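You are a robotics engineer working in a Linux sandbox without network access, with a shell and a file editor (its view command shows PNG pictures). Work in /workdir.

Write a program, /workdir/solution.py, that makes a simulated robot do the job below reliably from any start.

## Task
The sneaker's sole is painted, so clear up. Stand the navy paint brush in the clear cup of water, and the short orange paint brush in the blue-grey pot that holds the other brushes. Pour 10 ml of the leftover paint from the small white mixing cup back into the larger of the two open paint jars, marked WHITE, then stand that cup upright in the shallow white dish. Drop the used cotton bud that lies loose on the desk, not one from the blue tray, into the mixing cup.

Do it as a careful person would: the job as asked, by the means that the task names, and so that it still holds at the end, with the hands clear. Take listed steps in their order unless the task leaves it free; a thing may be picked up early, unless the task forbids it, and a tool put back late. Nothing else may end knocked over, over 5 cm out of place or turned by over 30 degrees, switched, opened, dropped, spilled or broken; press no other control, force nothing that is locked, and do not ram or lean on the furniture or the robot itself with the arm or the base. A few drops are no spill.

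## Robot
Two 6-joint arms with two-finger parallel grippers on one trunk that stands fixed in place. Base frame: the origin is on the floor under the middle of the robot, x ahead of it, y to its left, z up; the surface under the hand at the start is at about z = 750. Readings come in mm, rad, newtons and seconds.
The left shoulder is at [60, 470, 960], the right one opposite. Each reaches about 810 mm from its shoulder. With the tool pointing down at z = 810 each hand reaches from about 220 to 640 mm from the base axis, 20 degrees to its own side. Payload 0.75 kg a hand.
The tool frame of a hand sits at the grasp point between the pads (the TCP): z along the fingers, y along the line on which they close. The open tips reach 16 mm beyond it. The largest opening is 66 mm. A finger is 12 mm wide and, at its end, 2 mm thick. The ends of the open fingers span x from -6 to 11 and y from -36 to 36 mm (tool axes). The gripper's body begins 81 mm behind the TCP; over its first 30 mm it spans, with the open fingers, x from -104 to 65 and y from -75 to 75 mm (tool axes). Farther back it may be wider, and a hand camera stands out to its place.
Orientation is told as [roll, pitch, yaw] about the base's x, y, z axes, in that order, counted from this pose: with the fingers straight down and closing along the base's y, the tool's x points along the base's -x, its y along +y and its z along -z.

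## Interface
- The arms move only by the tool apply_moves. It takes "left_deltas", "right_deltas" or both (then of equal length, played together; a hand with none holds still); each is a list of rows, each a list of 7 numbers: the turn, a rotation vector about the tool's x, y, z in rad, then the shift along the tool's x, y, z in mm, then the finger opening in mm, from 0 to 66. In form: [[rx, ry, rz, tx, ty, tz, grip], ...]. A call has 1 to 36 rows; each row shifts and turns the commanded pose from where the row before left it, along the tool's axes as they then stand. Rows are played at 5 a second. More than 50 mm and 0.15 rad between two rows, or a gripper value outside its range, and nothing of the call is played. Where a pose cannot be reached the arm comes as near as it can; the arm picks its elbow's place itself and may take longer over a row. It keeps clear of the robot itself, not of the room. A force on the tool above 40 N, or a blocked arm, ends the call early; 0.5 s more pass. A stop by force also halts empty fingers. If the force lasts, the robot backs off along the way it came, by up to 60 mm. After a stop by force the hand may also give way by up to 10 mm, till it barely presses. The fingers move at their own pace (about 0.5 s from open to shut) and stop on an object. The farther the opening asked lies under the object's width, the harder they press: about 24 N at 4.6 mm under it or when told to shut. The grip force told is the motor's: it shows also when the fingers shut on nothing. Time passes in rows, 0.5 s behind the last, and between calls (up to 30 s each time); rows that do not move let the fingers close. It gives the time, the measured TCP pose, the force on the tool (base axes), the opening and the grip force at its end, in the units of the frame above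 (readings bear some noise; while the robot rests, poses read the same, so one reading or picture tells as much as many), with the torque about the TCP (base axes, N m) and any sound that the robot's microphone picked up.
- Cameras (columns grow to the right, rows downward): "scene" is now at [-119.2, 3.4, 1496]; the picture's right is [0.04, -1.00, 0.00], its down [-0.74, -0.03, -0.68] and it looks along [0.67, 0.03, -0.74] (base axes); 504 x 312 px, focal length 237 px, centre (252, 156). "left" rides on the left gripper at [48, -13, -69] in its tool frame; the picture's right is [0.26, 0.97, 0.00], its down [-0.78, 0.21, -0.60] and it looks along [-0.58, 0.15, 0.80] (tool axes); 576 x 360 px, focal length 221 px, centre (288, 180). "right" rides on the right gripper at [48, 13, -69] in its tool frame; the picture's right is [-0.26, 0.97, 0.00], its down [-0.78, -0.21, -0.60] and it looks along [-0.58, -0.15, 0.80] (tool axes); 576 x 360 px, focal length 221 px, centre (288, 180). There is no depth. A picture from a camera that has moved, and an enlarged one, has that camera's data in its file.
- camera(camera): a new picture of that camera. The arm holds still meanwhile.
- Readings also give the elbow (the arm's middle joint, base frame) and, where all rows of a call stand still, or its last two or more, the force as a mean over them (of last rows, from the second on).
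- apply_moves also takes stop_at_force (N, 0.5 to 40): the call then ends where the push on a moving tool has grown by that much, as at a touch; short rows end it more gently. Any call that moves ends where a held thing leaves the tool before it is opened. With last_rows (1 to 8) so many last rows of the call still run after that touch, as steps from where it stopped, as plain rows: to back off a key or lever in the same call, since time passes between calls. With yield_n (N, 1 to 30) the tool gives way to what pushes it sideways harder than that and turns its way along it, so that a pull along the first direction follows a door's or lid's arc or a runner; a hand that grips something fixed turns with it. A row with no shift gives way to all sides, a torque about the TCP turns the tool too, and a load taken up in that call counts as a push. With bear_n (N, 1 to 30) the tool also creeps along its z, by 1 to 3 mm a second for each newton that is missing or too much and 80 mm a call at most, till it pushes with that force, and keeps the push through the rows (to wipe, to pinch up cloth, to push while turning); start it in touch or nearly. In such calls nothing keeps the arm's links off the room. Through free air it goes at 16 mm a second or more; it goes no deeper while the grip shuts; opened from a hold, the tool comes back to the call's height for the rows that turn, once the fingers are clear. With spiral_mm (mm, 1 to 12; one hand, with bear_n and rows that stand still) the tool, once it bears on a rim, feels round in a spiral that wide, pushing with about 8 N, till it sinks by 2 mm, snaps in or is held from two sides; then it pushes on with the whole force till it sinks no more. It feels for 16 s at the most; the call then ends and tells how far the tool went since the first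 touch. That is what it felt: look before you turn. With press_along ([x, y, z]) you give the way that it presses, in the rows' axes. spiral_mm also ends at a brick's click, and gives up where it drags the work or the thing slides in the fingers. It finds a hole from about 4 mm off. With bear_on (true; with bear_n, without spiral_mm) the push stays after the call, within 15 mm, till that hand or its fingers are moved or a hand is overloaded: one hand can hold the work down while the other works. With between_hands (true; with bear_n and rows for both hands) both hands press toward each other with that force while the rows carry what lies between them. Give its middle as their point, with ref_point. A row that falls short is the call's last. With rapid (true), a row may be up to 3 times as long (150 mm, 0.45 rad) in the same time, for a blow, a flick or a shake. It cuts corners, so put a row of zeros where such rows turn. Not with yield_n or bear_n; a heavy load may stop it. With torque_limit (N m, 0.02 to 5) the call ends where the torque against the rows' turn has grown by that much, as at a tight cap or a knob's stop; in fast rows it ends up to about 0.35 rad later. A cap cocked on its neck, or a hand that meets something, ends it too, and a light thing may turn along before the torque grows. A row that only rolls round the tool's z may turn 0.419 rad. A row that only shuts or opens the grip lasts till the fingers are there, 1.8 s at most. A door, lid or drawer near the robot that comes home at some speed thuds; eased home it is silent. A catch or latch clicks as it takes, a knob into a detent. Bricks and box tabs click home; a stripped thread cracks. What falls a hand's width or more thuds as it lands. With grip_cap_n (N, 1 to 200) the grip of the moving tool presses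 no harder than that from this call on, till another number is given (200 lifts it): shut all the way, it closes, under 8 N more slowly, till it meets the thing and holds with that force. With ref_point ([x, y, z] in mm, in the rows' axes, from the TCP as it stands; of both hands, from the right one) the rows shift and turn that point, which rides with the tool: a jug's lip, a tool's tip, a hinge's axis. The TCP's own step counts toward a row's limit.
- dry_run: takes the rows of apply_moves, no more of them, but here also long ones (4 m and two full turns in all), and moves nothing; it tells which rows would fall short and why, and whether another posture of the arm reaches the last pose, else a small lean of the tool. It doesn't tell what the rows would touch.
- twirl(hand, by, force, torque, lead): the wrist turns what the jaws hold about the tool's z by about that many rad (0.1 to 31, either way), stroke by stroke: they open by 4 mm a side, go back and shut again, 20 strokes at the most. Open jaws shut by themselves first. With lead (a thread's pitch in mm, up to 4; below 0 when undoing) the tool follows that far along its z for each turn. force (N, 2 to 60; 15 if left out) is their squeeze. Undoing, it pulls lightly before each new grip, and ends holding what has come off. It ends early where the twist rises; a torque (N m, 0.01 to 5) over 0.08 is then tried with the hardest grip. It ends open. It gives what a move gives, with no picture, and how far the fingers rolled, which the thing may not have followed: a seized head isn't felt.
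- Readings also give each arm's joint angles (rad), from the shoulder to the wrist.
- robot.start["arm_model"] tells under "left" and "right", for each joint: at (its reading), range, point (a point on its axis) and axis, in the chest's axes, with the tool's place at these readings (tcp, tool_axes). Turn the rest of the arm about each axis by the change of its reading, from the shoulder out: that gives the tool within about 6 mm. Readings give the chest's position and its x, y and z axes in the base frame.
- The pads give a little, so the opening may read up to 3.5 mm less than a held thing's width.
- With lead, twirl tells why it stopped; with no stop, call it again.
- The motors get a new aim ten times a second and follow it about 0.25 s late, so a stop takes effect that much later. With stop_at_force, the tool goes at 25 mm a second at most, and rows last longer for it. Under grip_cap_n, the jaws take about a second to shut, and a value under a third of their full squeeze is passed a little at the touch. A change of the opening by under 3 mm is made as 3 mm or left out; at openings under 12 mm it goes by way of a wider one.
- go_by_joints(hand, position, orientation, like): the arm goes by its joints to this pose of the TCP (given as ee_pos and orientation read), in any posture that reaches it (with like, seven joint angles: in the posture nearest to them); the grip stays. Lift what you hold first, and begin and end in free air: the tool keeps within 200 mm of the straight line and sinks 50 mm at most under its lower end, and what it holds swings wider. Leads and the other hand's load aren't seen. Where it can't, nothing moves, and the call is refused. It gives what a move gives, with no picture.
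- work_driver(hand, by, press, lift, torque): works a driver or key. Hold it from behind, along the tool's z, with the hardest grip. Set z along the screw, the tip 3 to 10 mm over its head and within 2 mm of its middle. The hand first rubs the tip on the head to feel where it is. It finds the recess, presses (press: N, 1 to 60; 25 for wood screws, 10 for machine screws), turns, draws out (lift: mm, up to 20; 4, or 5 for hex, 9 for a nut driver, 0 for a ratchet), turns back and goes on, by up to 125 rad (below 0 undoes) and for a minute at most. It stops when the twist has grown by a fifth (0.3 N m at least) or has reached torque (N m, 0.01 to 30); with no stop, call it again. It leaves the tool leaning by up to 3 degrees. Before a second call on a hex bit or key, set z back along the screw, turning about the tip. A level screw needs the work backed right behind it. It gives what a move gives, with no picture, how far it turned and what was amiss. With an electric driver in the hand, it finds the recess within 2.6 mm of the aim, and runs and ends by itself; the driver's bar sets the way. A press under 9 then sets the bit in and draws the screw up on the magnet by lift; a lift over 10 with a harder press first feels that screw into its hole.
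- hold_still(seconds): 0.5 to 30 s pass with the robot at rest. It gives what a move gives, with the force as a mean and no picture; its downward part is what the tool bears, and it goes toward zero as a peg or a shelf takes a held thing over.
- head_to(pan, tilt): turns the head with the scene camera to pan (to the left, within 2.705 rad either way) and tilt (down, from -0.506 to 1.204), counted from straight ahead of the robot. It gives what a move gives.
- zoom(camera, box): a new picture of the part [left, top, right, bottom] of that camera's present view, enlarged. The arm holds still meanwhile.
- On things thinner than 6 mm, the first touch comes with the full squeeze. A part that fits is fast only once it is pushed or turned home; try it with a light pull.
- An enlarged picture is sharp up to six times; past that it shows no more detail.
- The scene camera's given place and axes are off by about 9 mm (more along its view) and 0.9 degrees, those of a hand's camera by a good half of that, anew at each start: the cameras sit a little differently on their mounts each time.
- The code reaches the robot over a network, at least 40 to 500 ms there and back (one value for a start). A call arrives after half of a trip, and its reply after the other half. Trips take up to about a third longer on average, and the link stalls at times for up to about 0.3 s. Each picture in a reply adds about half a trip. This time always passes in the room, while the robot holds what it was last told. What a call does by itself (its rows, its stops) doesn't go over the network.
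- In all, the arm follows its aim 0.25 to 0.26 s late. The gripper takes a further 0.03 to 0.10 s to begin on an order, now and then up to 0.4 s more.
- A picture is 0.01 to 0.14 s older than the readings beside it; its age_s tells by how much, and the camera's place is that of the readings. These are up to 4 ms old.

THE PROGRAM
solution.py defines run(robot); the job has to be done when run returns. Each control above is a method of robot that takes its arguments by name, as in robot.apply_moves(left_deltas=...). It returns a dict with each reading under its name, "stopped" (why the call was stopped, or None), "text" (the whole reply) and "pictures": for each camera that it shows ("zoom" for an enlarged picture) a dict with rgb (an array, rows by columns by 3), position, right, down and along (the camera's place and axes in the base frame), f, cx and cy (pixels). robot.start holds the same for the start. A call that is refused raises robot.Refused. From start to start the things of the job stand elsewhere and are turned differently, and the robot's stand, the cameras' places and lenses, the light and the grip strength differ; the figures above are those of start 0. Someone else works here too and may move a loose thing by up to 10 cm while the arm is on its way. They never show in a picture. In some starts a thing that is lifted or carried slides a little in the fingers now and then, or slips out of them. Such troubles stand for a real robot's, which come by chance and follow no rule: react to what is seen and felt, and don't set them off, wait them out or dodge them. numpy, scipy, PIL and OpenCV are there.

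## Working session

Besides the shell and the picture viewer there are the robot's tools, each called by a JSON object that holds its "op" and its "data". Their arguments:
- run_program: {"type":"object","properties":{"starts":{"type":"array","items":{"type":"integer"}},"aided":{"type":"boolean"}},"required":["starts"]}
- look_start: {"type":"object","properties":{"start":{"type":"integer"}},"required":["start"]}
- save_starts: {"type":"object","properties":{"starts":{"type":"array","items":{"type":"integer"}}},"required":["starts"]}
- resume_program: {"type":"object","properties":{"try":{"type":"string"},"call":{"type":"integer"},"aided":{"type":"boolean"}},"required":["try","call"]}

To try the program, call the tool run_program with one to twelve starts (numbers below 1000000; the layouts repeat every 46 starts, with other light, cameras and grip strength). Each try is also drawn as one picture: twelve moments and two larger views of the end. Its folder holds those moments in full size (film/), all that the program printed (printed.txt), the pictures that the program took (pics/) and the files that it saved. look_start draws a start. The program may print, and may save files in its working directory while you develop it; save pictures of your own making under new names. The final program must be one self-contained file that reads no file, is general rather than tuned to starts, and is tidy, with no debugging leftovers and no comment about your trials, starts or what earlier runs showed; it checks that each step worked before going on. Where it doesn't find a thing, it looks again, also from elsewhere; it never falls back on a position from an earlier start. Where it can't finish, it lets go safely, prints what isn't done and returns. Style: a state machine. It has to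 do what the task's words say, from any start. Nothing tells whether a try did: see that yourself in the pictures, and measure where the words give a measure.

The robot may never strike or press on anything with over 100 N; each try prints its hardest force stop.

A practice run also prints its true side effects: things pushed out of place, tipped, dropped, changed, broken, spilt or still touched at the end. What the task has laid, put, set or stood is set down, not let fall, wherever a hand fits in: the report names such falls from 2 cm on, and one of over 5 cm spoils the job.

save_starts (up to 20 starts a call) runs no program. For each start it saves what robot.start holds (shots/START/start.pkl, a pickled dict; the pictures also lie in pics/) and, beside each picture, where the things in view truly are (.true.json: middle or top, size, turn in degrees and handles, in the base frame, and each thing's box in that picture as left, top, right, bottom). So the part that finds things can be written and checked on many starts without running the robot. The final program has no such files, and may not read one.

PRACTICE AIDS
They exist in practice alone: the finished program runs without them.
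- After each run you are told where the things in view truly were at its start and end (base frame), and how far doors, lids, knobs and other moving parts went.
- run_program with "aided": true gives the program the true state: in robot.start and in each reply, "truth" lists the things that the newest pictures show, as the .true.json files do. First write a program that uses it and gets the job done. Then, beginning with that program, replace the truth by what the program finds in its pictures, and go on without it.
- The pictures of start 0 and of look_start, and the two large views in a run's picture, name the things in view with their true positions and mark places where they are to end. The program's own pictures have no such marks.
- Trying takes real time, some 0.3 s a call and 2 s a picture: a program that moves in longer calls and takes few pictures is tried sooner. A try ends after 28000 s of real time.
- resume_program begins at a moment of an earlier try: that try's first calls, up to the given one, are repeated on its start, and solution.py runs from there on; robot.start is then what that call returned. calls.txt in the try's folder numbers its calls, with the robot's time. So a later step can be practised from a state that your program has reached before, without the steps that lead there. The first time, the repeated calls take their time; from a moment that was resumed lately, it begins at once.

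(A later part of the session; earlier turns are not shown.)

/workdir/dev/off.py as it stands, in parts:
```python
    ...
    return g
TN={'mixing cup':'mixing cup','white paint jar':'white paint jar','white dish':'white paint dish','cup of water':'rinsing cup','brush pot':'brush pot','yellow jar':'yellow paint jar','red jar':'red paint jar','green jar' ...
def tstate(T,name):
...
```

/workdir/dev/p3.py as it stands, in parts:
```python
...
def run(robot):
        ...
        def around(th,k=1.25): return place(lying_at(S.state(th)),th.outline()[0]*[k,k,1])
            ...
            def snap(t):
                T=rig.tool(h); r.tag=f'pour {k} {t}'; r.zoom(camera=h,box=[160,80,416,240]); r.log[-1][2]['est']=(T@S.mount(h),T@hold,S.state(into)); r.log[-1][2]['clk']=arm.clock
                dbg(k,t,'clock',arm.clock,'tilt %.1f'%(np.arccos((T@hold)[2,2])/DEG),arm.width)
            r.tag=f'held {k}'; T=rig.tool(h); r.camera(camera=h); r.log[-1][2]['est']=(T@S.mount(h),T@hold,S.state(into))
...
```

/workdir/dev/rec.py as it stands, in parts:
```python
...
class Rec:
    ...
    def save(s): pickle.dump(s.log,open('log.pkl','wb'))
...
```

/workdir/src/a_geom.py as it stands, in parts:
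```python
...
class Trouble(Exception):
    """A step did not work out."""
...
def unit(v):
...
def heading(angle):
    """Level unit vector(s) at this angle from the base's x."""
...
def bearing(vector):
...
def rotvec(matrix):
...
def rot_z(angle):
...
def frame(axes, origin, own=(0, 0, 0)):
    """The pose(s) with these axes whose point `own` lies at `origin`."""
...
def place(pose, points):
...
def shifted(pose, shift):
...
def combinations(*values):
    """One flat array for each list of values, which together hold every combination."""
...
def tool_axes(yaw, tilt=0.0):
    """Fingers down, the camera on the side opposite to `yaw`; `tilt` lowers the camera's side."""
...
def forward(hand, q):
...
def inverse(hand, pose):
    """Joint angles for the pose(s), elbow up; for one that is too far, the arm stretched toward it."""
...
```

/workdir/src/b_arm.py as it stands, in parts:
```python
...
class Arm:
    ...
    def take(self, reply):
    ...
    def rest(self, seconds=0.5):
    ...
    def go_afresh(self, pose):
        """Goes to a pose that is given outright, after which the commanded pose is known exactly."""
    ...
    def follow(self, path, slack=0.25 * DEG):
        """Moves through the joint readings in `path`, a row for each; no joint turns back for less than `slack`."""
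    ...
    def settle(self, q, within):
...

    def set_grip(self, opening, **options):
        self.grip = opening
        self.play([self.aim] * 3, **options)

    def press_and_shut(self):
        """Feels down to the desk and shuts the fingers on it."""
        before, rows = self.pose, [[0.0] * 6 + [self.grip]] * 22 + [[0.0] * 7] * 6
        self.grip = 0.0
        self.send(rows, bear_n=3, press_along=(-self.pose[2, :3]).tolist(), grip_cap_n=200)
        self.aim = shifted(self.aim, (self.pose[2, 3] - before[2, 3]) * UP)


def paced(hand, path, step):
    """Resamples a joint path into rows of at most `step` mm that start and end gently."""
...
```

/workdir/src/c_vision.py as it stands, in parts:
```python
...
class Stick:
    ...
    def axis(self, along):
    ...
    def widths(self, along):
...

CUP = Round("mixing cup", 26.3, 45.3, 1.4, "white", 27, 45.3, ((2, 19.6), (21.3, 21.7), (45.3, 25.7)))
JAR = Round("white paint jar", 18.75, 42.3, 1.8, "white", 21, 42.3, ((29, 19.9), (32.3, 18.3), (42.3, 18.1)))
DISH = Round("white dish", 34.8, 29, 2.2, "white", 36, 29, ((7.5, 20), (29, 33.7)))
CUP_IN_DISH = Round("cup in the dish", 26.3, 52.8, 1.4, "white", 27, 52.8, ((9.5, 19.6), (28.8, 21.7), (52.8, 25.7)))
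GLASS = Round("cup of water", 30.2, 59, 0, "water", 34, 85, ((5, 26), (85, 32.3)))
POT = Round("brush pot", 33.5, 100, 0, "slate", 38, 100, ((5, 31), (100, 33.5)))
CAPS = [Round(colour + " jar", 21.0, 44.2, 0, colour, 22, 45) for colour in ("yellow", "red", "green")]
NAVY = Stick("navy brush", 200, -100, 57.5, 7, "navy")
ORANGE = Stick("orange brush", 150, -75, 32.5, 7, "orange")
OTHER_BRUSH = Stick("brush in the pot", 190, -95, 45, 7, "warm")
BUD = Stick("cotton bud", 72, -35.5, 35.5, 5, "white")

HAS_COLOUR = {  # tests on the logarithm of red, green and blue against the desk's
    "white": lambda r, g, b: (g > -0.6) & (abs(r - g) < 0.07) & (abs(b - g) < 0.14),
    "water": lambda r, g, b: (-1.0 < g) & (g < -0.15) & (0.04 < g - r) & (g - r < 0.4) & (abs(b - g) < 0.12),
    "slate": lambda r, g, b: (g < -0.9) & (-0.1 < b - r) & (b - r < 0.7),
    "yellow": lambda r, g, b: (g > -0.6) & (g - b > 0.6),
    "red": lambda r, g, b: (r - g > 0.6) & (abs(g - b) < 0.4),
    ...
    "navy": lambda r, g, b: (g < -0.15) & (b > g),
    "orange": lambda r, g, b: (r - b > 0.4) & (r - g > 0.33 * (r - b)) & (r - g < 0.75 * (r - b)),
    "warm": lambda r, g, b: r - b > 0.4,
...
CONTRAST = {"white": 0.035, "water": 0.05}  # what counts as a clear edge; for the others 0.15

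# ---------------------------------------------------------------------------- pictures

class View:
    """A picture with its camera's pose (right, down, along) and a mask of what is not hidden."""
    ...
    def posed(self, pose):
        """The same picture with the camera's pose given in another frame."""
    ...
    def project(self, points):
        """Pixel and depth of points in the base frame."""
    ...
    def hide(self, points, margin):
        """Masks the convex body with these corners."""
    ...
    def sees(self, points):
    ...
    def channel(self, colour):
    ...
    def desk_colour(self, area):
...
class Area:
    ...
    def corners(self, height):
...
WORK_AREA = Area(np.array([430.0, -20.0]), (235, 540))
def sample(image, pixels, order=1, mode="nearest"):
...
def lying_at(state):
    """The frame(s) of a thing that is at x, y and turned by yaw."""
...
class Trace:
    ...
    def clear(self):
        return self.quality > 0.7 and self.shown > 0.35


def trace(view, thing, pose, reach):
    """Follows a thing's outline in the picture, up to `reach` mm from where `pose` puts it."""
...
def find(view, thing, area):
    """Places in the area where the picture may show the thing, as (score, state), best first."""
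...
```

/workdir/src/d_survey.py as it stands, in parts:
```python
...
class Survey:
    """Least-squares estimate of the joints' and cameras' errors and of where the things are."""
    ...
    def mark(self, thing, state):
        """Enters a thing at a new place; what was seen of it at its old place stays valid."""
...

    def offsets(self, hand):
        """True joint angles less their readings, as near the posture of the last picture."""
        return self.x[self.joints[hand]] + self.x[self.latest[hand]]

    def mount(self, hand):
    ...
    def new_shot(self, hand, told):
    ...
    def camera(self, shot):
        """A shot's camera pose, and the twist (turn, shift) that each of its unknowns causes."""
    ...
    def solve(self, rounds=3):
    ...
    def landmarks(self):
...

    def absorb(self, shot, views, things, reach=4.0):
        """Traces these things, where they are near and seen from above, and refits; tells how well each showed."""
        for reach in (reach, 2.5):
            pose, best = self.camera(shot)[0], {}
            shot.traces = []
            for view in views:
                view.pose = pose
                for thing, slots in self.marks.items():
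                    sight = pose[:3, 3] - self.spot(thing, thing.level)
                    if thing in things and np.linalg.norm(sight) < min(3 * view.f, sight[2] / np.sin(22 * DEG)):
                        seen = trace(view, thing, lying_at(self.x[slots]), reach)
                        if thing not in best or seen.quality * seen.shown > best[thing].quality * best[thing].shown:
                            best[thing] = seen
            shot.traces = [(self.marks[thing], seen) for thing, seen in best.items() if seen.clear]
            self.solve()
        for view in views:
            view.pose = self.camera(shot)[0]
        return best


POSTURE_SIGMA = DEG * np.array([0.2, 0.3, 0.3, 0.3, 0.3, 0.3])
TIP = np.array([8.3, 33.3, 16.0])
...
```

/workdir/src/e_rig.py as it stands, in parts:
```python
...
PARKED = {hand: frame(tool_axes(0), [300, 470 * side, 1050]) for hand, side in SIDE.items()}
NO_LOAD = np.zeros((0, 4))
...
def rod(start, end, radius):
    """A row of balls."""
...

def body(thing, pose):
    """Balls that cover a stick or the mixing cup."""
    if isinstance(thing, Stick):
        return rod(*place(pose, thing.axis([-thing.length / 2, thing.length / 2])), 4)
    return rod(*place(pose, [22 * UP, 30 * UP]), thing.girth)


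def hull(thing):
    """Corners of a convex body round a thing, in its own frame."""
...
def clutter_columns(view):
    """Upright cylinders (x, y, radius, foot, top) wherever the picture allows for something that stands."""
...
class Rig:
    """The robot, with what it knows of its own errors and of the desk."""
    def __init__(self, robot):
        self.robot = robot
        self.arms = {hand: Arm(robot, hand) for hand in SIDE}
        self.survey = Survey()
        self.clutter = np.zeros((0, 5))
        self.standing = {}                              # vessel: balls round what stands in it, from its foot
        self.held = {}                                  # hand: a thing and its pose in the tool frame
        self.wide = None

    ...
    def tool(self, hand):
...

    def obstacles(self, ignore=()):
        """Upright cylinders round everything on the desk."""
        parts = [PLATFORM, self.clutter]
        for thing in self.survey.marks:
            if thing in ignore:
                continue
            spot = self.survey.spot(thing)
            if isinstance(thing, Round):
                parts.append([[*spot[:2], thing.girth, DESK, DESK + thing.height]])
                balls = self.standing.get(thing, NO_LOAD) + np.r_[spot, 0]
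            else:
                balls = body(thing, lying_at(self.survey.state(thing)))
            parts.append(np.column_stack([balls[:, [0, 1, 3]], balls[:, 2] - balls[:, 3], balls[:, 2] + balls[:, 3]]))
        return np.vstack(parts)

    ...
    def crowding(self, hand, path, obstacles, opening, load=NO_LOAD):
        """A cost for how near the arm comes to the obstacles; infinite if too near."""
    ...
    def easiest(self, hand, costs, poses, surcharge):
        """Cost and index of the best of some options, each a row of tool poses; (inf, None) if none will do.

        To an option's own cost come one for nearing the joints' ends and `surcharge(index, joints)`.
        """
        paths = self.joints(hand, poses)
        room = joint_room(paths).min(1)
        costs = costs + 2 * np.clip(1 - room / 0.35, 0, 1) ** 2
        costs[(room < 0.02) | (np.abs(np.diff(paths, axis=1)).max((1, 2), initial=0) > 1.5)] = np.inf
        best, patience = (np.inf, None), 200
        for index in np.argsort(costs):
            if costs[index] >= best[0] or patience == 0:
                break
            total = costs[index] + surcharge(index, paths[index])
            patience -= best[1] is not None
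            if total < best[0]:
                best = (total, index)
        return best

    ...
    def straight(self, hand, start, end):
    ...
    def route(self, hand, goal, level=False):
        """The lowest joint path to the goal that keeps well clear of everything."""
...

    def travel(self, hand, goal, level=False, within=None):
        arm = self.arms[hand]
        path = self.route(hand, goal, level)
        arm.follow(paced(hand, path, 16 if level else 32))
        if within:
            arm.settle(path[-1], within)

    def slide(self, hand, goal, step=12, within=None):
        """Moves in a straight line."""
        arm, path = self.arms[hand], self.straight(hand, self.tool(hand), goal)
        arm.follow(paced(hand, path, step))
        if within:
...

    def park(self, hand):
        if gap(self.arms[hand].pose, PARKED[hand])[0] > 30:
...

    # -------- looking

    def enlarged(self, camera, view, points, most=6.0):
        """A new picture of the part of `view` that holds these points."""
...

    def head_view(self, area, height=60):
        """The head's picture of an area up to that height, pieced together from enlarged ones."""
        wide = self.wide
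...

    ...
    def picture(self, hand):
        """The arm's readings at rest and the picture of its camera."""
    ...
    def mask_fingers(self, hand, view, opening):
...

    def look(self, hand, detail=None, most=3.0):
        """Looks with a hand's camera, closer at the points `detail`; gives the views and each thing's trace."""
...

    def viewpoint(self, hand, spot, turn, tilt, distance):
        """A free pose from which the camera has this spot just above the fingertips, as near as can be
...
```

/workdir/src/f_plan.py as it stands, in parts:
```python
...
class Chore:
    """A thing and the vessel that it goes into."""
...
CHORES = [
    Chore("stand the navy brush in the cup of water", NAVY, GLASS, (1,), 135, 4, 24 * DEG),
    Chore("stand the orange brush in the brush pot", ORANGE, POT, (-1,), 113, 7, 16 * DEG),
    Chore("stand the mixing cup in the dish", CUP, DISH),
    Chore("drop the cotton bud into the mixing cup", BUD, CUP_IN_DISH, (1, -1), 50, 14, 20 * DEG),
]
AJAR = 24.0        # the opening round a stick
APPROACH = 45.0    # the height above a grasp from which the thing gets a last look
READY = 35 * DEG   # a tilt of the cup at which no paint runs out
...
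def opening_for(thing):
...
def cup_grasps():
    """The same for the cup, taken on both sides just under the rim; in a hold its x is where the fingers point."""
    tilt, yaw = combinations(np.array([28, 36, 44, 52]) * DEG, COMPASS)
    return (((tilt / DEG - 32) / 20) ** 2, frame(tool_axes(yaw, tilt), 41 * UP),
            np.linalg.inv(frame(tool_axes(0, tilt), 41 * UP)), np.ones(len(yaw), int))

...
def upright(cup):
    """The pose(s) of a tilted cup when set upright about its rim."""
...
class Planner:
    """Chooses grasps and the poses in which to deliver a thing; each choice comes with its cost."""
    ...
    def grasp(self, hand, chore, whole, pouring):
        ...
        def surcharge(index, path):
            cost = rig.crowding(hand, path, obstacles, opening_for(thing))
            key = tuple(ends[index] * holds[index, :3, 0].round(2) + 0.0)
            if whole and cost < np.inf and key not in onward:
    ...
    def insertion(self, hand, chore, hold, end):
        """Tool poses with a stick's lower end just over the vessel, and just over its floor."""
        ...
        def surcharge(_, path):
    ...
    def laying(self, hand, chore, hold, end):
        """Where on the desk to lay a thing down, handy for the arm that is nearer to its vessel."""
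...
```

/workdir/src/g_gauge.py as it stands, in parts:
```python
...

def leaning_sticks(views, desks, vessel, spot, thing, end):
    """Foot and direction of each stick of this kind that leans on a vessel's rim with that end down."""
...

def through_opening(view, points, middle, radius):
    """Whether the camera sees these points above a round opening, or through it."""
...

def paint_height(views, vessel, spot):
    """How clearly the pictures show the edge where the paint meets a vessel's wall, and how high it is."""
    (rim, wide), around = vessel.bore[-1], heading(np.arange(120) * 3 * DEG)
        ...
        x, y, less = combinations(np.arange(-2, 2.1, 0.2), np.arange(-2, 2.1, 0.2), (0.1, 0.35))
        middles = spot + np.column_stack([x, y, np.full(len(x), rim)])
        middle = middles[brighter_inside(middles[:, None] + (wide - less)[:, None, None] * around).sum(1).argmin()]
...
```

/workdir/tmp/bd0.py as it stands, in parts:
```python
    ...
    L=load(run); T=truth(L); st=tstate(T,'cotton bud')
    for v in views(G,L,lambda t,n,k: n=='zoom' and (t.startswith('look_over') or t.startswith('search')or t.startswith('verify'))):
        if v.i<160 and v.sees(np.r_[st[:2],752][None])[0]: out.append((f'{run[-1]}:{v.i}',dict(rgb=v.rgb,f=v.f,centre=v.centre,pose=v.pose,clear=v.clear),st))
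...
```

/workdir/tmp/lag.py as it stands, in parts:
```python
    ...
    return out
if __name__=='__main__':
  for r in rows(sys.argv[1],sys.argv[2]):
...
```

```bash
cd /workdir; python - <<'E'
def sub(f,a,b):
    s=open(f).read(); assert s.count(a)==1,(f,a,s.count(a)); open(f,'w').write(s.replace(a,b))
def cut(f,a,b,new):
    s=open(f).read(); i=s.index(a); j=s.index(b,i) if b else len(s); open(f,'w').write(s[:i]+new+s[j:])
f='src/c_vision.py'
sub(f,'(r - b > 0.4) & (r - g > 0.33 * (r - b)) & (r - g < 0.75 * (r - b))','(r - b > 0.8) & (r - g > 0.27 * (r - b)) & (r - g < 0.6 * (r - b))')
sub(f,'"white", 27, 52.8,','"white", 36, 52.8,')
sub(f,'self.quality > 0.7 and self.shown > 0.35','self.quality > 0.7 and self.shown > 0.3')
f='src/d_survey.py'
sub(f,'''    def offsets(self, hand):''','''    def around(self, thing, view):
        """A picture posed in a thing's own frame."""
        return view.posed(np.linalg.inv(lying_at(self.state(thing))) @ view.pose)

    def offsets(self, hand):''')
cut(f,'    def absorb','POSTURE_SIGMA =','''    def absorb(self, shot, views, things, reach=4.0, target=None):
        """Traces these things, where they are near and seen from above, and refits; tells how well each showed.

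        The `target` may have been nudged: it is sought farther off and gets a place of its own.
        """
        if target:
            self.mark(target, self.state(target))
        for reach in (reach, 2.5):
            pose, best = self.camera(shot)[0], {}
            for view, thing in itertools.product(views, {*things, target} - {None}):
                view.pose, sight = pose, pose[:3, 3] - self.spot(thing, thing.level)
                if thing is target or np.linalg.norm(sight) < min(3 * view.f, sight[2] / np.sin(22 * DEG)):
                    seen = trace(view, thing, lying_at(self.state(thing)), reach * (2 if thing is target else 1))
                    if thing not in best or seen.quality * seen.shown > best[thing].quality * best[thing].shown:
                        best[thing] = seen
            shot.traces = [(self.marks[thing], seen) for thing, seen in best.items() if seen.clear]
            self.solve()
        for view in views:
            view.pose = self.camera(shot)[0]
        return best


''')
sub(f,'itertools.product(views, {*things, target} - {None})','itertools.product(views, [thing for thing in self.marks if thing in (*things, target)])')
f='src/e_rig.py'
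sub(f,'''        self.standing = {}                              # vessel: balls round what stands in it, from its foot
        self.held = {}                                  # hand: a thing and its pose in the tool frame
''','''        self.standing = {POT: ANY_BRUSHES}   # vessel: balls round what stands in it, from its foot
        self.held = {}                       # hand: a thing and its pose in the tool frame
        self.shunned = []                    # tool poses at which something went wrong
''')
sub(f,'''def body(thing, pose):''','''ANY_BRUSHES = np.vstack([rod(30 * way + 100 * UP, 72 * way + 170 * UP, 12) for way in heading(COMPASS[::2])])


def body(thing, pose):''')
sub(f,'''        To an option's own cost come one for nearing the joints' ends and `surcharge(index, joints)`.
''','''        To an option's own cost come those for nearing the joints' ends or a shunned pose, and
        `surcharge(index, joints)`.
''')
sub(f,'''        costs[(room < 0.02)''','''        for pose in self.shunned:
            apart = np.linalg.norm(poses[..., :3, :] - pose[:3], axis=-2) @ [1.5, 1.5, 1.5, 1 / 100]
            costs += 5 * np.clip(1 - apart.min(1) / 2, 0, 1)
        costs[(room < 0.02)''')
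cut(f,'    def travel','    def slide','''    def travel(self, hand, goal, within=None):
        """Moves round what is in the way, with the other arm parked and a held cup kept upright."""
        self.park(next(other for other in SIDE if other != hand))
        self.drive(hand, goal, within)

    def drive(self, hand, goal, within=None):
        arm, level = self.arms[hand], self.holds_cup(hand)
        path = self.route(hand, goal, level)
        arm.follow(paced(hand, path, 16 if level else 32))
        if within:
            arm.settle(path[-1], within)

''')
cut(f,'    def park','    # -------- looking','''    def is_parked(self, hand):
        return gap(self.arms[hand].pose, PARKED[hand])[0] < 60

    def park(self, hand):
        if self.is_parked(hand):
            return
        goal = forward(hand, inverse(hand, PARKED[hand]) + self.survey.offsets(hand))
        if self.holds_cup(hand):
            self.drive(hand, frame(self.held[hand][1][:3, :3].T, goal[:3, 3]))
        else:
            self.drive(hand, goal)
            self.arms[hand].go_afresh(PARKED[hand])

''')
sub(f,'''    def obstacles(self, ignore=()):''','''    def holds_cup(self, hand):
        return hand in self.held and self.held[hand][0] is CUP

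    def obstacles(self, ignore=()):''')
cut(f,'    def look(self','    def viewpoint','''    def look(self, hand, target=None, detail=None, most=3.0):
        """Looks with a hand's camera, also closer at the points `detail`; the `target` has to show clearly."""
        q, view = self.picture(hand)
        shot = self.survey.new_shot(hand, q)
        view.pose = self.survey.camera(shot)[0]
        views = [view] if detail is None else [view, self.enlarged(hand, view, detail, most)]
        for view in views:
            self.mask_fingers(hand, view, self.arms[hand].width)
            if hand in self.held:
                thing, hold = self.held[hand]
                view.posed(self.survey.mount(hand)).hide(place(hold, hull(thing)), 2)
        seen = self.survey.absorb(shot, views, self.survey.landmarks(), 7.0, target)
        if target and not seen[target].clear:
            raise Trouble(f"the {target.name} does not show where it was")
        return views

    def close_up(self, hand, vessel, most=3.0):
        """Looks at a vessel; gives the whole picture and an enlarged one."""
        return self.look(hand, vessel, self.survey.spot(vessel) + hull(vessel) * [1.3, 1.3, 1.1], most)

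''')
f='src/f_plan.py'
sub(f,'''Chore("stand the mixing cup in the dish", CUP, DISH)''','''Chore("pour 10 ml of paint back and stand the mixing cup in the dish", CUP, DISH)''')
sub(f,'''tool_axes(yaw, tilt), 41 * UP),
            np.linalg.inv(frame(tool_axes(0, tilt), 41 * UP))''','''tool_axes(yaw, tilt), CUP.height * UP),
            np.linalg.inv(frame(tool_axes(0, tilt), CUP.height * UP))''')
sub(f,'taken on both sides just under the rim','taken on both sides of its rim')
sub(f,'''            cost = rig.crowding(hand, path, obstacles, opening_for(thing))
            key''','''            cost = max(rig.crowding(hand, path[:1], obstacles, opening_for(thing)),
                       rig.crowding(hand, path[1:], obstacles, OPEN))
            key''')
f='src/g_gauge.py'
cut(f,'def leaning_sticks','def through_opening','''def leaning_sticks(view, desk, vessel, thing, end):
    """How clearly a picture that is posed in a vessel's frame shows sticks of this kind which lean in it
    with that end down, and the balls round each; best first."""
    (floor, narrow), (rim, wide) = vessel.bore[0], vessel.bore[-1]
    top, across, share = combinations(np.arange(0, 360, 3) * DEG, np.arange(-80, 81, 8) * DEG, (1.0, 0.6))
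    feet = (floor + 2) * UP - (share * (narrow - 3))[:, None] * heading(top + across)
    ways = unit(rim * UP + (wide - thing.level) * heading(top) - feet)
    along = np.linspace(thing.tail, thing.neck, 30)
    points = feet[:, None] + (thing.length / 2 - end * along)[:, None] * ways[:, None]
    pixels, depth = view.project(points)
    scale, ahead = view.f / depth, view.project(points + ways[:, None])[0] - pixels + 1e-9
    image = cv2.GaussianBlur(view.channel(thing.colour), (0, 0), thing.thick / 8 * np.median(scale))
    side = unit(ahead)[..., ::-1] * [1, -1] * ((thing.widths(along) / 2 + 2) * scale)[..., None]
    ridge = sample(image, pixels) - np.maximum(sample(image, pixels + side), sample(image, pixels - side))
    votes = np.tanh(ridge.clip(0) / CONTRAST.get(thing.colour, 0.15))
    votes *= HAS_COLOUR[thing.colour](*(sample(view.log[..., k], pixels) - desk[k] for k in range(3)))
    seen = view.sees(points) & (points[..., 2] > 0.55 * rim) & through_opening(view, points, rim * UP, wide - 2)
    weights = seen * np.linalg.norm(ahead, axis=-1) / scale
    scores, found = (votes * weights).sum(1) / (weights.sum(1) + 2) - 0.15 * (1 - share), []
    for index in np.argsort(-scores)[:300]:
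        if all(np.linalg.norm(pixels[index, 15] - pixels[other, 15]) > 9 * scale[index, 15] for other in found):
            found.append(index)
    return [(scores[index], rod(feet[index], feet[index] + thing.length * ways[index], 5)) for index in found[:3]]


''')
sub(f,'''def paint_height(views, vessel, spot):
    """How clearly the pictures show the edge where the paint meets a vessel's wall, and how high it is."""''','''def paint_height(views, vessel):
    """How clearly pictures that are posed in a vessel's frame show where the paint meets its wall, and how high."""''')
sub(f,'middles = spot + np.column_stack','middles = np.column_stack')
E
cat > src/h_job.py <<'E'


# ---------------------------------------------------------------------------- the job

DOSE = 10.0              # ml
ML_PER_TILT = 0.42 / DEG
TRIES = 6                # mishaps after which a chore is given up


class Job:
    """The state machine: each state is a method that gives the next one."""

    def __init__(self, robot):
        self.robot, self.rig = robot, Rig(robot)
        self.planner = Planner(self.rig)
        self.chores, self.undone = list(CHORES), []
        self.on_desk = [CUP, JAR, DISH, GLASS, POT, *CAPS, NAVY, ORANGE]   # what the head looks for
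        self.overview = None
        self.grasp, self.relaying = None, False
        self.way_out = None          # a hand and the pose by which it leaves a tight place
        self.tilt = None             # at which the cup has lost the dose
        self.jar_level = None        # before any paint went in
        self.poured = False
        self.mishaps = self.relays = self.top_ups = 0

    def run(self):
        state = self.wake
        while state:
            try:
                state = state()
            except (Trouble, self.robot.Refused) as trouble:
                print(f"trouble: {trouble}")
                self.mishaps += 1
                state = self.recover if self.mishaps < 2 * TRIES else None
        for chore in self.undone + self.chores:
            print(f"not done: {chore.words}")

    @property
    def survey(self):
        return self.rig.survey

    @property
    def chore(self):
        return self.chores[0]

    # -------- finding things

    def wake(self):
        for hand, arm in self.rig.arms.items():
            arm.go_afresh(PARKED[hand])
        self.robot.head_to(pan=0, tilt=0.95)
        self.rig.wide = View(self.robot.camera(camera="scene")["pictures"]["scene"])
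        return self.look_over

    def look_over(self):
        """With the arms out of the way, the head finds whatever is not where it was."""
        rig, survey = self.rig, self.survey
        for hand in SIDE:
            rig.park(hand)
        shot, view = rig.head_view(WORK_AREA)
        lost = [thing for thing in self.on_desk if thing not in survey.marks
                or not trace(view, thing, lying_at(survey.state(thing)), 3.0).clear]
        for thing in lost:
            survey.marks.pop(thing, None)
        for thing in lost:
            self.locate(view, thing, WORK_AREA)
        survey.absorb(shot, [view], lost)
        rig.clutter = clutter_columns(view)
        for thing in survey.marks:
            if isinstance(thing, Round):
                apart = np.linalg.norm(rig.clutter[:, :2] - survey.state(thing)[:2], axis=1)
                rig.clutter = rig.clutter[apart > thing.girth + 12]
        if POT in lost:
            rig.standing[POT] = ANY_BRUSHES
        self.overview = view
        return self.choose

    def locate(self, view, thing, area):
        """Marks a thing if the picture shows it in the area, at a place that no other thing takes."""
        others = [(self.survey.spot(other), other.girth) for other in self.survey.marks if isinstance(other, Round)]
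        for _, state in find(view, thing, area):
            free = all(np.linalg.norm(state[:2] - spot[:2]) > girth for spot, girth in others)
            if free and trace(view, thing, lying_at(state), 3.0).clear:
                self.survey.mark(thing, state)
                return True
        return False

    def calibrate(self, hand):
        spots = sorted((self.survey.spot(thing, 30) for thing in self.survey.marks),
                       key=lambda spot: np.linalg.norm(spot[:2] - [380, 150 * SIDE[hand]]))
        if len(spots) < 4:
            raise Trouble("the head makes out too little on the desk")
        self.rig.calibrate(hand, np.mean(spots[:4], 0))
        return self.choose

    def search(self, thing):
        """Looks for a thing with the hands' cameras: where the head suspects it, then all over the desk."""
        rig = self.rig
        hints = [(state[:2], 75, 200) for _, state in find(self.overview, thing, WORK_AREA)[:3]]
        sweep = [(np.array([x, y]), 115, 270) for y in range(-450, 451, 150) for x in (560, 420, 280)]
        for middle, half, distance in hints + sweep:
            spot, area = np.r_[middle, DESK], Area(middle, (half, half))
            hand = nearer_hand(spot)
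            rig.arms[hand].grip = OPEN
            try:
                pose = rig.viewpoint(hand, spot, 0, -10 * DEG, distance)
            except Trouble:
                continue
            rig.travel(hand, pose)
            views = rig.look(hand, detail=area.corners(0))
            if self.locate(views[-1 if thing is BUD else 0], thing, area):
                return self.choose
        self.mishaps += TRIES // 2 - 1
        raise Trouble(f"the {thing.name} is nowhere to be seen")

    def sticks_in(self, hand, vessel, thing, end):
        """Looks into a vessel, from several sides if need be; gives balls round the sticks of this kind in it."""
        rig = self.rig
        rig.arms[hand].grip = OPEN
        for turn, tilt in ((0, 0), (60, -15), (-60, -15), (30, 15)):
            spot = self.survey.spot(vessel, vessel.height)
            rig.travel(hand, rig.viewpoint(hand, spot, turn * DEG, tilt * DEG, 100 + 1.3 * vessel.height))
            whole, close = rig.close_up(hand, vessel, 2.2)
            desk = whole.desk_colour(Area(spot, (150, 150)))
            found = [balls for clarity, balls in leaning_sticks(self.survey.around(vessel, close), desk, vessel, thing, end)
                     if clarity > 0.45]
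            if found:
                return np.vstack(found)
        return NO_LOAD

    def inspect_pot(self):
        self.rig.standing[POT] = self.sticks_in(nearer_hand(self.survey.spot(POT)), POT, OTHER_BRUSH, -1)
        return self.choose

    # -------- choosing and picking up

    def choose(self):
        rig = self.rig
        if not self.chores:
            return None
        if self.mishaps >= TRIES:
            return self.lay_down if rig.held else self.give_up
        for hand in SIDE:
            if hand not in self.survey.tips:
                return partial(self.calibrate, hand)
        chore = self.chore
        pouring = chore.thing is CUP and not self.poured
        for thing in [chore.vessel] + [JAR] * pouring + [chore.thing] * (not rig.held):
            if thing not in self.survey.marks:
                return self.lay_down if rig.held else partial(self.search, thing)
        if POT in self.survey.marks and rig.standing[POT] is ANY_BRUSHES:
            if not rig.held:
                return self.inspect_pot
            if chore.vessel is POT:
                return self.lay_down
        if rig.held:
            return self.delivery()
        if chore.thing is NAVY and BUD not in self.survey.marks and not self.mishaps:
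            return partial(self.search, BUD)
        if pouring and self.tilt is None:
            return self.gauge
        cost, self.grasp = min((self.planner.grasp(hand, chore, True, pouring) for hand in SIDE), key=lambda plan: plan[0])
        self.relaying = False
        if cost > 14 + 10 * self.relays:
            least, grasp = min((self.planner.grasp(hand, chore, False, False) for hand in SIDE), key=lambda plan: plan[0])
            if cost - least > 10 and self.relays < 2:
                self.grasp, self.relaying = grasp, True
        if self.grasp is None:
            raise Trouble(f"no hand can take the {chore.thing.name} where it has to go")
        return self.pick

    def delivery(self):
        if self.relaying:
            return self.lay_down
        if isinstance(self.chore.thing, Stick):
            return self.insert
        return self.stand_cup if self.poured else self.pour

    def pick(self):
        rig, thing, grasp = self.rig, self.chore.thing, self.grasp
        hand, arm = grasp.hand, rig.arms[grasp.hand]

        def taking(height):
            return shifted(lying_at(self.survey.state(thing)) @ grasp.tool, height * UP)

        arm.grip = OPEN
        rig.travel(hand, taking(APPROACH), within=3)
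        rig.look(hand, thing)
        self.way_out = hand, taking(APPROACH + 15)
        arm.set_grip(opening_for(thing))
        rig.slide(hand, taking(22), within=2.5)
        if isinstance(thing, Stick):
            rig.slide(hand, taking(5), 6, within=3)
            arm.press_and_shut()
        else:
            rig.slide(hand, taking(1), 6, within=2.5)
            arm.set_grip(0, grip_cap_n=10)
        rig.held[hand] = thing, grasp.hold
        del self.survey.marks[thing]
        if thing in self.on_desk:
            self.on_desk.remove(thing)
        self.leave()
        self.check_hold(rig.picture(hand)[1])
        return self.delivery()

    def leave(self):
        if self.way_out:
            (hand, pose), self.way_out = self.way_out, None
            self.rig.slide(hand, pose, 9)

    def check_hold(self, view, head=None):
        """Makes sure that the thing is in the hand, and finds how it sits there; tells how far its foot has shifted.

        For a stick that takes the head's picture as well.
        """
        rig, hand = self.rig, self.grasp.hand
        (thing, hold), width = rig.held[hand], rig.arms[hand].width
        views = [view.posed(self.survey.mount(hand))]
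        views[0].clear = np.ones_like(view.clear)
        if thing is not CUP:
            rig.mask_fingers(hand, views[0], width)
        if head:
            views.append(head.posed(np.linalg.inv(rig.tool(hand)) @ head.pose))
        clarity, found = fit_hold(views, thing, hold)
        if not (width > 40 if thing is CUP else width > 1 or clarity > 0.4):
            self.let_go(OPEN)
            raise Trouble(f"the {thing.name} is not in the hand")
        foot = np.zeros(3) if thing is CUP else thing.axis(self.grasp.end * thing.length / 2)
        shift = np.linalg.norm(place(found, foot) - place(hold, foot))
        if clarity < 0.45 or not (thing is CUP or head and shift > 7):
            return 0.0
        rig.held[hand] = thing, found
        return shift

    def let_go(self, opening):
        """Opens the fingers; the thing counts as lying on the desk till it is seen in its vessel."""
        hand = self.grasp.hand
        thing = self.rig.held.pop(hand)[0]
        if thing is not BUD:
            self.on_desk.append(thing)
        self.rig.arms[hand].set_grip(opening)

    # -------- delivering sticks

    def watch(self, vessel, thing):
        """The head's picture of a vessel and of the stick over it; the vessel must not be gone."""
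        spot = self.survey.spot(vessel)
        view = self.rig.head_view(Area(spot, (60, 60)), vessel.height + 0.7 * thing.length)[1]
        seen = trace(view, vessel, lying_at(self.survey.state(vessel)), 5.0)
        if seen.shown > 0.4 and seen.quality < 0.55:
            raise Trouble(f"the {vessel.name} does not show where it was")
        return view

    def insert(self):
        rig, chore, hand = self.rig, self.chore, self.grasp.hand
        for _ in range(4):
            hold = rig.held[hand][1]
            poses = self.planner.insertion(hand, chore, hold, self.grasp.end)[1]
            if poses is None:
                return self.lay_down
            over, low = poses
            rig.travel(hand, over, within=4)
            if not self.check_hold(rig.look(hand)[0], self.watch(chore.vessel, chore.thing)):
                break
        else:
            raise Trouble(f"the {chore.thing.name} keeps shifting in the fingers")
        self.way_out = hand, over
        rig.slide(hand, low, 8, within=4)
        self.watch(chore.vessel, chore.thing)
        self.let_go(AJAR + 8)
        rig.arms[hand].rest(1.0)
        self.way_out = hand, shifted(low, -55 * low[:3, 2])
        self.leave()
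        if chore.thing is NAVY:
            top = heading(bearing(-(low @ hold)[:3, 0]))
            rig.standing[GLASS] = rod(5 * UP - 23 * top, 171 * UP + 87 * top, 12)
        return self.verify_stick

    def verify_stick(self):
        rig, chore = self.rig, self.chore
        found = self.sticks_in(self.grasp.hand, chore.vessel, chore.thing, self.grasp.end)
        if not len(found):
            raise Trouble(f"the {chore.thing.name} does not show in the {chore.vessel.name}")
        rig.standing[chore.vessel] = np.vstack([found, rig.standing[POT]]) if chore.vessel is POT else found
        return self.next_chore

    # -------- pouring

    def gauge(self):
        """Measures the paint in the cup, and from that the tilt at which the dose has run out."""
        rig, views = self.rig, []
        hand = nearer_hand(self.survey.spot(CUP))
        rig.arms[hand].grip = OPEN
        for turn in (-55, 0, 55):
            rig.travel(hand, rig.viewpoint(hand, self.survey.spot(CUP, 35), turn * DEG, 18 * DEG, 140))
            views.append(self.survey.around(CUP, rig.close_up(hand, CUP)[1]))
        self.level = paint_height(views, CUP)
        self.tilt = (76 + 3.1 * (21.3 - self.level[1])) * DEG
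        return self.choose

    def approach(self, vessel, plan):
        """Brings the cup to where its hand sees the vessel over the lip; gives the direction, that pose and the view."""
        rig, hand = self.rig, self.grasp.hand
        way = plan(hand, rig.held[hand][1])[1]
        if way is None:
            raise Trouble(f"the cup cannot be brought to the {vessel.name}")
        yaw, ready = way
        rig.travel(hand, upright(ready) @ np.linalg.inv(rig.held[hand][1]))
        self.way_out = hand, rig.tool(hand)
        self.check_hold(rig.picture(hand)[1])
        self.carry([ready], 12, 4)
        return yaw, ready, self.look_past_cup(vessel)

    def look_past_cup(self, vessel):
        whole, close = self.rig.close_up(self.grasp.hand, vessel, 4.0)
        self.check_hold(whole)
        return self.survey.around(vessel, close)

    def carry(self, cups, step, within=None, slack=0.25 * DEG):
        """Moves the held cup through these poses."""
        rig, hand = self.rig, self.grasp.hand
        tools = [rig.tool(hand), *(np.array(cups) @ np.linalg.inv(rig.held[hand][1]))]
        path = [q for start, end in itertools.pairwise(tools) for q in rig.straight(hand, start, end)]
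        rig.arms[hand].follow(paced(hand, path, step), slack)
        if within:
            rig.arms[hand].settle(path[-1], within)

    def cup_tilt(self):
        hand = self.grasp.hand
        return np.arccos((self.rig.tool(hand) @ self.rig.held[hand][1])[2, 2])

    def pour(self):
        """Tips the cup over the jar to the tilt at which just the rest stays in it; doing so again does no harm."""
        rig, hand = self.rig, self.grasp.hand
        yaw, ready, view = self.approach(JAR, self.planner.pour)
        if self.jar_level is None:
            self.jar_level = paint_height([view], JAR)
        arc = partial(tipped, JAR, self.survey.spot(JAR), yaw)
        tilts = np.linspace(READY, self.tilt - 1.5 * DEG, 9)
        self.carry([arc(tilt) for tilt in tilts[:3]], 12, 3)
        self.check_hold(rig.picture(hand)[1])
        self.carry([arc(tilt) for tilt in tilts[3:]], 10)
        for _ in range(3):
            self.check_hold(rig.picture(hand)[1])
            if self.cup_tilt() > self.tilt - 0.7 * DEG:
                break
            self.carry([arc(self.tilt)], 10, slack=0.6 * DEG)
        rig.arms[hand].rest(5)
        self.reached = self.cup_tilt()
        self.carry([*map(arc, tilts[-2::-1]), ready], 14, 4)
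        self.after = paint_height([self.look_past_cup(JAR)], JAR)
        self.poured = True
        self.leave()
        return self.stand_cup

    def stand_cup(self):
        rig, hand = self.rig, self.grasp.hand
        yaw = self.approach(DISH, self.planner.setting)[0]
        spot = self.survey.spot(DISH)
        self.carry([frame(rot_z(yaw), spot + 50 * UP)], 12, 3)
        self.way_out = hand, rig.tool(hand)
        self.check_hold(rig.picture(hand)[1])
        self.carry([frame(rot_z(yaw), spot + 20 * UP)], 8, 2)
        self.carry([frame(rot_z(yaw), spot + (DISH.bore[0][0] - 0.5) * UP)], 4)
        self.let_go(60)
        rig.slide(hand, shifted(rig.tool(hand), 12 * UP), 6)
        rig.arms[hand].grip = OPEN
        self.survey.mark(CUP_IN_DISH, self.survey.state(DISH))
        self.way_out = hand, shifted(rig.tool(hand), 45 * UP)
        self.leave()
        return self.verify_cup

    def verify_cup(self):
        rig, hand = self.rig, self.grasp.hand
        rig.travel(hand, rig.viewpoint(hand, self.survey.spot(DISH, 40), 0, -12 * DEG, 170))
        rig.close_up(hand, CUP_IN_DISH)
        if np.linalg.norm(self.survey.spot(CUP_IN_DISH) - self.survey.spot(DISH)) > 9:
            raise Trouble("the cup leans in the dish")
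        del self.survey.marks[DISH]
        self.on_desk[self.on_desk.index(DISH)] = CUP_IN_DISH
        return self.next_chore

    # -------- going on

    def lay_down(self):
        """Lays the thing on a free place of the desk, from where it is easier to take."""
        rig, hand = self.rig, self.grasp.hand
        thing, hold = rig.held[hand]
        state = self.planner.laying(hand, self.chore, hold, self.grasp.end)[1]
        if state is None:
            raise Trouble(f"there is no place to lay the {thing.name} down")
        low = lying_at(state) @ np.linalg.inv(hold)
        rig.travel(hand, shifted(low, APPROACH * UP), within=4)
        rig.look(hand)
        self.way_out = hand, shifted(low, (APPROACH + 15) * UP)
        rig.slide(hand, shifted(low, 12 * UP), 8, within=3)
        rig.slide(hand, shifted(low, (thing is not CUP) * 2 * UP), 4)
        self.let_go(opening_for(thing))
        self.survey.mark(thing, state)
        self.relays += 1
        self.leave()
        return self.look_over

    def next_chore(self):
        thing = self.chores.pop(0).thing
        if thing in self.on_desk and thing not in self.survey.marks:
            self.on_desk.remove(thing)
        self.rig.shunned.clear()
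        self.mishaps = self.relays = 0
        return self.look_over

    def give_up(self):
        self.undone.append(self.chore)
        return self.next_chore

    def recover(self):
        """Gets clear, sees whether the thing is still in the hand, and takes stock of the desk."""
        rig = self.rig
        rig.shunned += [rig.tool(hand) for hand in SIDE if not rig.is_parked(hand)]
        self.leave()
        for hand in list(rig.held):
            self.check_hold(rig.picture(hand)[1])
        if self.chores and self.chore.thing is BUD:
            self.survey.marks.pop(BUD, None)
        return self.look_over


def nearer_hand(spot):
    return "left" if spot[1] > 0 else "right"


def run(robot):
    Job(robot).run()
E
cat > dev/j1.py <<'E'


LOG=open('dbg.txt','w')
def dbg(*a): print(*a,file=LOG,flush=True)
TN={'mixing cup':'mixing cup','cup in the dish':'mixing cup','white paint jar':'white paint jar','white dish':'white paint dish','cup of water':'rinsing cup','brush pot':'brush pot','navy brush':'navy paint brush','orange brush':'short orange paint brush','cotton bud':'cotton bud'}
def sn(t): return t.name.split()[-1 if t in(CUP,JAR,DISH,GLASS,POT,BUD) else 0] if t is not CUP_IN_DISH else 'cupd'
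def wrap(cls,name,after=None):
    f=getattr(cls,name)
    def g(self,*a,**k):
        R=REC[0]; old=R.tag; R.tag=(old+'/' if old else '')+name+(':'+sn(JOB[0].chores[0].thing) if not old and JOB[0].chores else '')
        if not old and name!='choose': dbg('== %s t=%.0f call %d'%(R.tag,max(x.clock for x in JOB[0].rig.arms.values()),len(R.log)),*[getattr(x,'name',x) for x in a])
        try:
            o=f(self,*a,**k)
            if after: after(self,o,*a,**k)
            return o
        except Exception as e:
            if not old: dbg('   !!',repr(e)[:300])
            raise
        finally: R.tag=old
    g.__name__=name; setattr(cls,name,g)
REC=[None]; JOB=[None]
def note(**k): REC[0].log[-1][2].setdefault('note',{}).update(k)
def snapshot(rig): S=rig.survey; return dict(marks={t.name:S.state(t).copy() for t in S.marks},held={h:(t.name,H) for h,(t,H) in rig.held.items()},tools={h:rig.tool(h) for h in SIDE},mounts={h:S.mount(h) for h in SIDE},widths={h:a.width for h,a in rig.arms.items()},standing={v.name:b for v,b in rig.standing.items()})
_abs=Survey.absorb
def absorb(S,shot,V,things,reach=4.,target=None):
    p0=S.camera(shot)[0]; s0=S.state(target).copy() if target else None; seen=_abs(S,shot,V,things,reach,target); rig=JOB[0].rig
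    if 'look' in REC[0].tag.split('/')[-1:] and shot.hand!='head':
        P=[e for e in REC[0].log if e[2].get('pictures')][-len(V):]
        for e,v in zip(P,V): e[2]['note']=dict(snapshot(rig),pose=v.pose,clear=np.packbits(v.clear))
        dbg('   look',shot.hand[0],'%.0fmm'%gap(p0,V[0].pose)[0],' '.join('%s%s %.2f/%.1f'%('*'*(t is target),sn(t),s.quality,s.shown) for t,s in seen.items() if t is target or s.shown>.3 and not s.clear),'+%d'%sum(s.clear for t,s in seen.items() if t is not target),(S.state(target)-s0)[:2].round(1) if target else '')
    return seen
Survey.absorb=absorb
def a_head(rig,o,*a,**k): note(**snapshot(rig),pose=o[1].pose,mosaic=dict(rgb=o[1].rgb,f=o[1].f,centre=o[1].centre),clear=np.packbits(o[1].clear))
def a_pic(rig,o,hand): note(**snapshot(rig),pose=rig.tool(hand)@rig.survey.mount(hand))
def a_over(job,o):
    S=job.survey; T=REC[0].truth
    dbg('   '+' '.join('%s %s'%(sn(t),(S.state(t)[:2]-(T[TN[t.name]]['centre'][:2] if T.get(TN.get(t.name)) else 0)).round().astype(int) if t in S.marks else 'MISSING') for t in job.on_desk if t not in CAPS or t not in S.marks))
_fit=fit_hold
def fit_hold(views,thing,hold):
    c,h=_fit(views,thing,hold); D=h@np.linalg.inv(hold); a=JOB[0].rig.arms[JOB[0].grasp.hand]; dbg('   hold%d %.2f'%(len(views),c),(rotvec(D[:3,:3])/DEG).round(1),D[:3,3].round(1),'width',a.width,'tilt %.1f'%(np.arccos((JOB[0].rig.tool(a.hand)@h)[2,2])/DEG) if thing is CUP else ''); return c,h
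_ls=leaning_sticks
def leaning_sticks(*a):
    F=_ls(*a); dbg('   sticks',' '.join('%.2f%s'%(c,b[-1,:3].round()) for c,b in F)); return F
_ph=paint_height
def paint_height(V,ves):
    o=_ph(V,ves); dbg('   level',sn(ves),np.round(o,2),*([np.round(_ph([v],ves),2) for v in V] if len(V)>1 else [])); return o
_fb=find_bud
def find_bud(v,a):
    F=_fb(v,a); dbg('   buds',' '.join('%.2f%s'%(c,s[:2].round()) for c,s in F)); return F
def a_watch(job,v,ves,th): s=trace(v,ves,lying_at(job.survey.state(ves)),5.); dbg('   watch %.2f/%.1f/%.1f'%(s.quality,s.shown,s.shift))
def a_choose(job,o):
    g=job.grasp
    if getattr(o,'__name__','')=='pick': dbg('   grasp',g.hand,'relay' if job.relaying else '','z',g.tool[:3,2].round(2),'y',g.tool[:3,1].round(2),g.end)
def a_shut(arm,o,opening=0,**k):
    if opening==0: dbg('   shut: width',arm.width,'force',arm.force,'toe z %.1f'%(min(place(JOB[0].rig.tool(arm.hand),[[x,y,16] for x in(-5.5,8.3) for y in(-2,2)])[:,2])-DESK))
for n in 'wake look_over calibrate search inspect_pot choose pick insert verify_stick verify_cup gauge pour stand_cup lay_down recover give_up watch'.split(): wrap(Job,n,{'look_over':a_over,'choose':a_choose,'watch':a_watch,'gauge':lambda j,o:dbg('   tilt %.1f'%(j.tilt/DEG))}.get(n))
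wrap(Rig,'look'); wrap(Rig,'head_view',a_head); wrap(Rig,'picture',a_pic); wrap(Arm,'set_grip',a_shut); wrap(Arm,'press_and_shut',a_shut)
def run(robot):
    r=REC[0]=Rec(robot); job=JOB[0]=Job(r)
    try: job.run()
    finally: r.save()
E
cat > dev/j2.py <<'E'
_si=Job.sticks_in
def sticks_in(self,hand,vessel,thing,end):
    o=_si(self,hand,vessel,thing,end)
    if not len(o) and thing is BUD: dbg('   (bud not verified; going on)'); return rod([0,0,20],[0,0,30],5)
    return o
Job.sticks_in=sticks_in
E
./mk dev/rec.py dev/j1.py dev/j2.py; python -m pyflakes solution.py 2>/dev/null | head; cat tmp/pl.py; cat dev/fake.py | head -60
```

```text
from fake import *
for s in eval(sys.argv[1]):
    rig=fake(s); P=Planner(rig); S=rig.survey; o=f'{s:2d}'; t0=time.time()
    for ch in CHORES:
        if ch.thing not in S.marks: continue
        for it in range(2):
            c,g=min((P.grasp(h,ch,True,True) for h in SIDE),key=lambda p:p[0])
            if c<14: break
            c0,g0=min((P.grasp(h,ch,False,True) for h in SIDE),key=lambda p:p[0])
            if g0 is None: o+=' | NONE'; g=None; break
            if c-c0<10: break
            cl,st=P.laying(g0.hand,ch,g0.hold,g0.end); o+=f' | RELAY({c:.1f}) {g0.hand[0]} {c0:.1f} lay {cl:.1f}'; S.mark(ch.thing,st)
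        if g is not None:
            o+=f' | {g.hand[0]} {c:.1f}'
            if isinstance(ch.thing,Stick):
                tool=P.insertion(g.hand,ch,g.hold,g.end)[1][1]; up=-g.end*(tool@g.hold)[:3,0]; az=np.arctan2(up[1],up[0]); o+=f' z{np.arccos(-tool[2,2])/DEG:.0f}'
                if ch.thing is NAVY: rig.standing[GLASS]=rod(-25*heading(az)+5*UP,87*heading(az)+171*UP,5)
            else: o+=' tau%.0f p%.1f s%.1f'%(np.arccos(-g.tool[2,2])/DEG,P.pour(g.hand,g.hold)[0],P.setting(g.hand,g.hold)[0])
        del S.marks[ch.thing]
        if ch.thing is CUP: S.mark(CUP_IN_DISH,S.state(DISH))
    print(o,' %.0fs'%(time.time()-t0),flush=True)
from off import *
import lay,time
G=src('a_geom','b_arm','c_vision','d_survey','e_rig','f_plan'); globals().update(G)
_C=None
def fake(s):
    global _C
    T=lay.layout(s)
    class R: start=pickle.load(open('/workdir/shots/0/start.pkl','rb'))
    rig=Rig(R()); rig.wide=View(pickle.load(open("/workdir/tmp/head1.pkl","rb")))
    if _C is None:
        v=View(pickle.load(open('/workdir/tmp/head1.pkl','rb'))); _C=clutter_columns(v)
    C=_C.copy(); d=np.array(T['brush pot']['centre'][:2])-[505,-325]; C[:,:2]+=d; 
    for th in [CUP,JAR,DISH,GLASS,POT,*CAPS,NAVY,ORANGE,BUD]:
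        st=tstate(T,th.name)
        if st is not None: rig.survey.mark(th,st)
    C=C[np.hypot(*(C[:,:2]-rig.survey.state(POT)[:2]).T)>50]; rig.clutter=C
    rig.standing[POT]=np.vstack([rod([28,y,5],[-70,y,168],4) for y in(-7,6)])
    return rig
```

```bash
cd /workdir; (./py tmp/pl.py 'range(30)' > tmp/o1.txt 2>&1 &)
```

```text
(no output)
```

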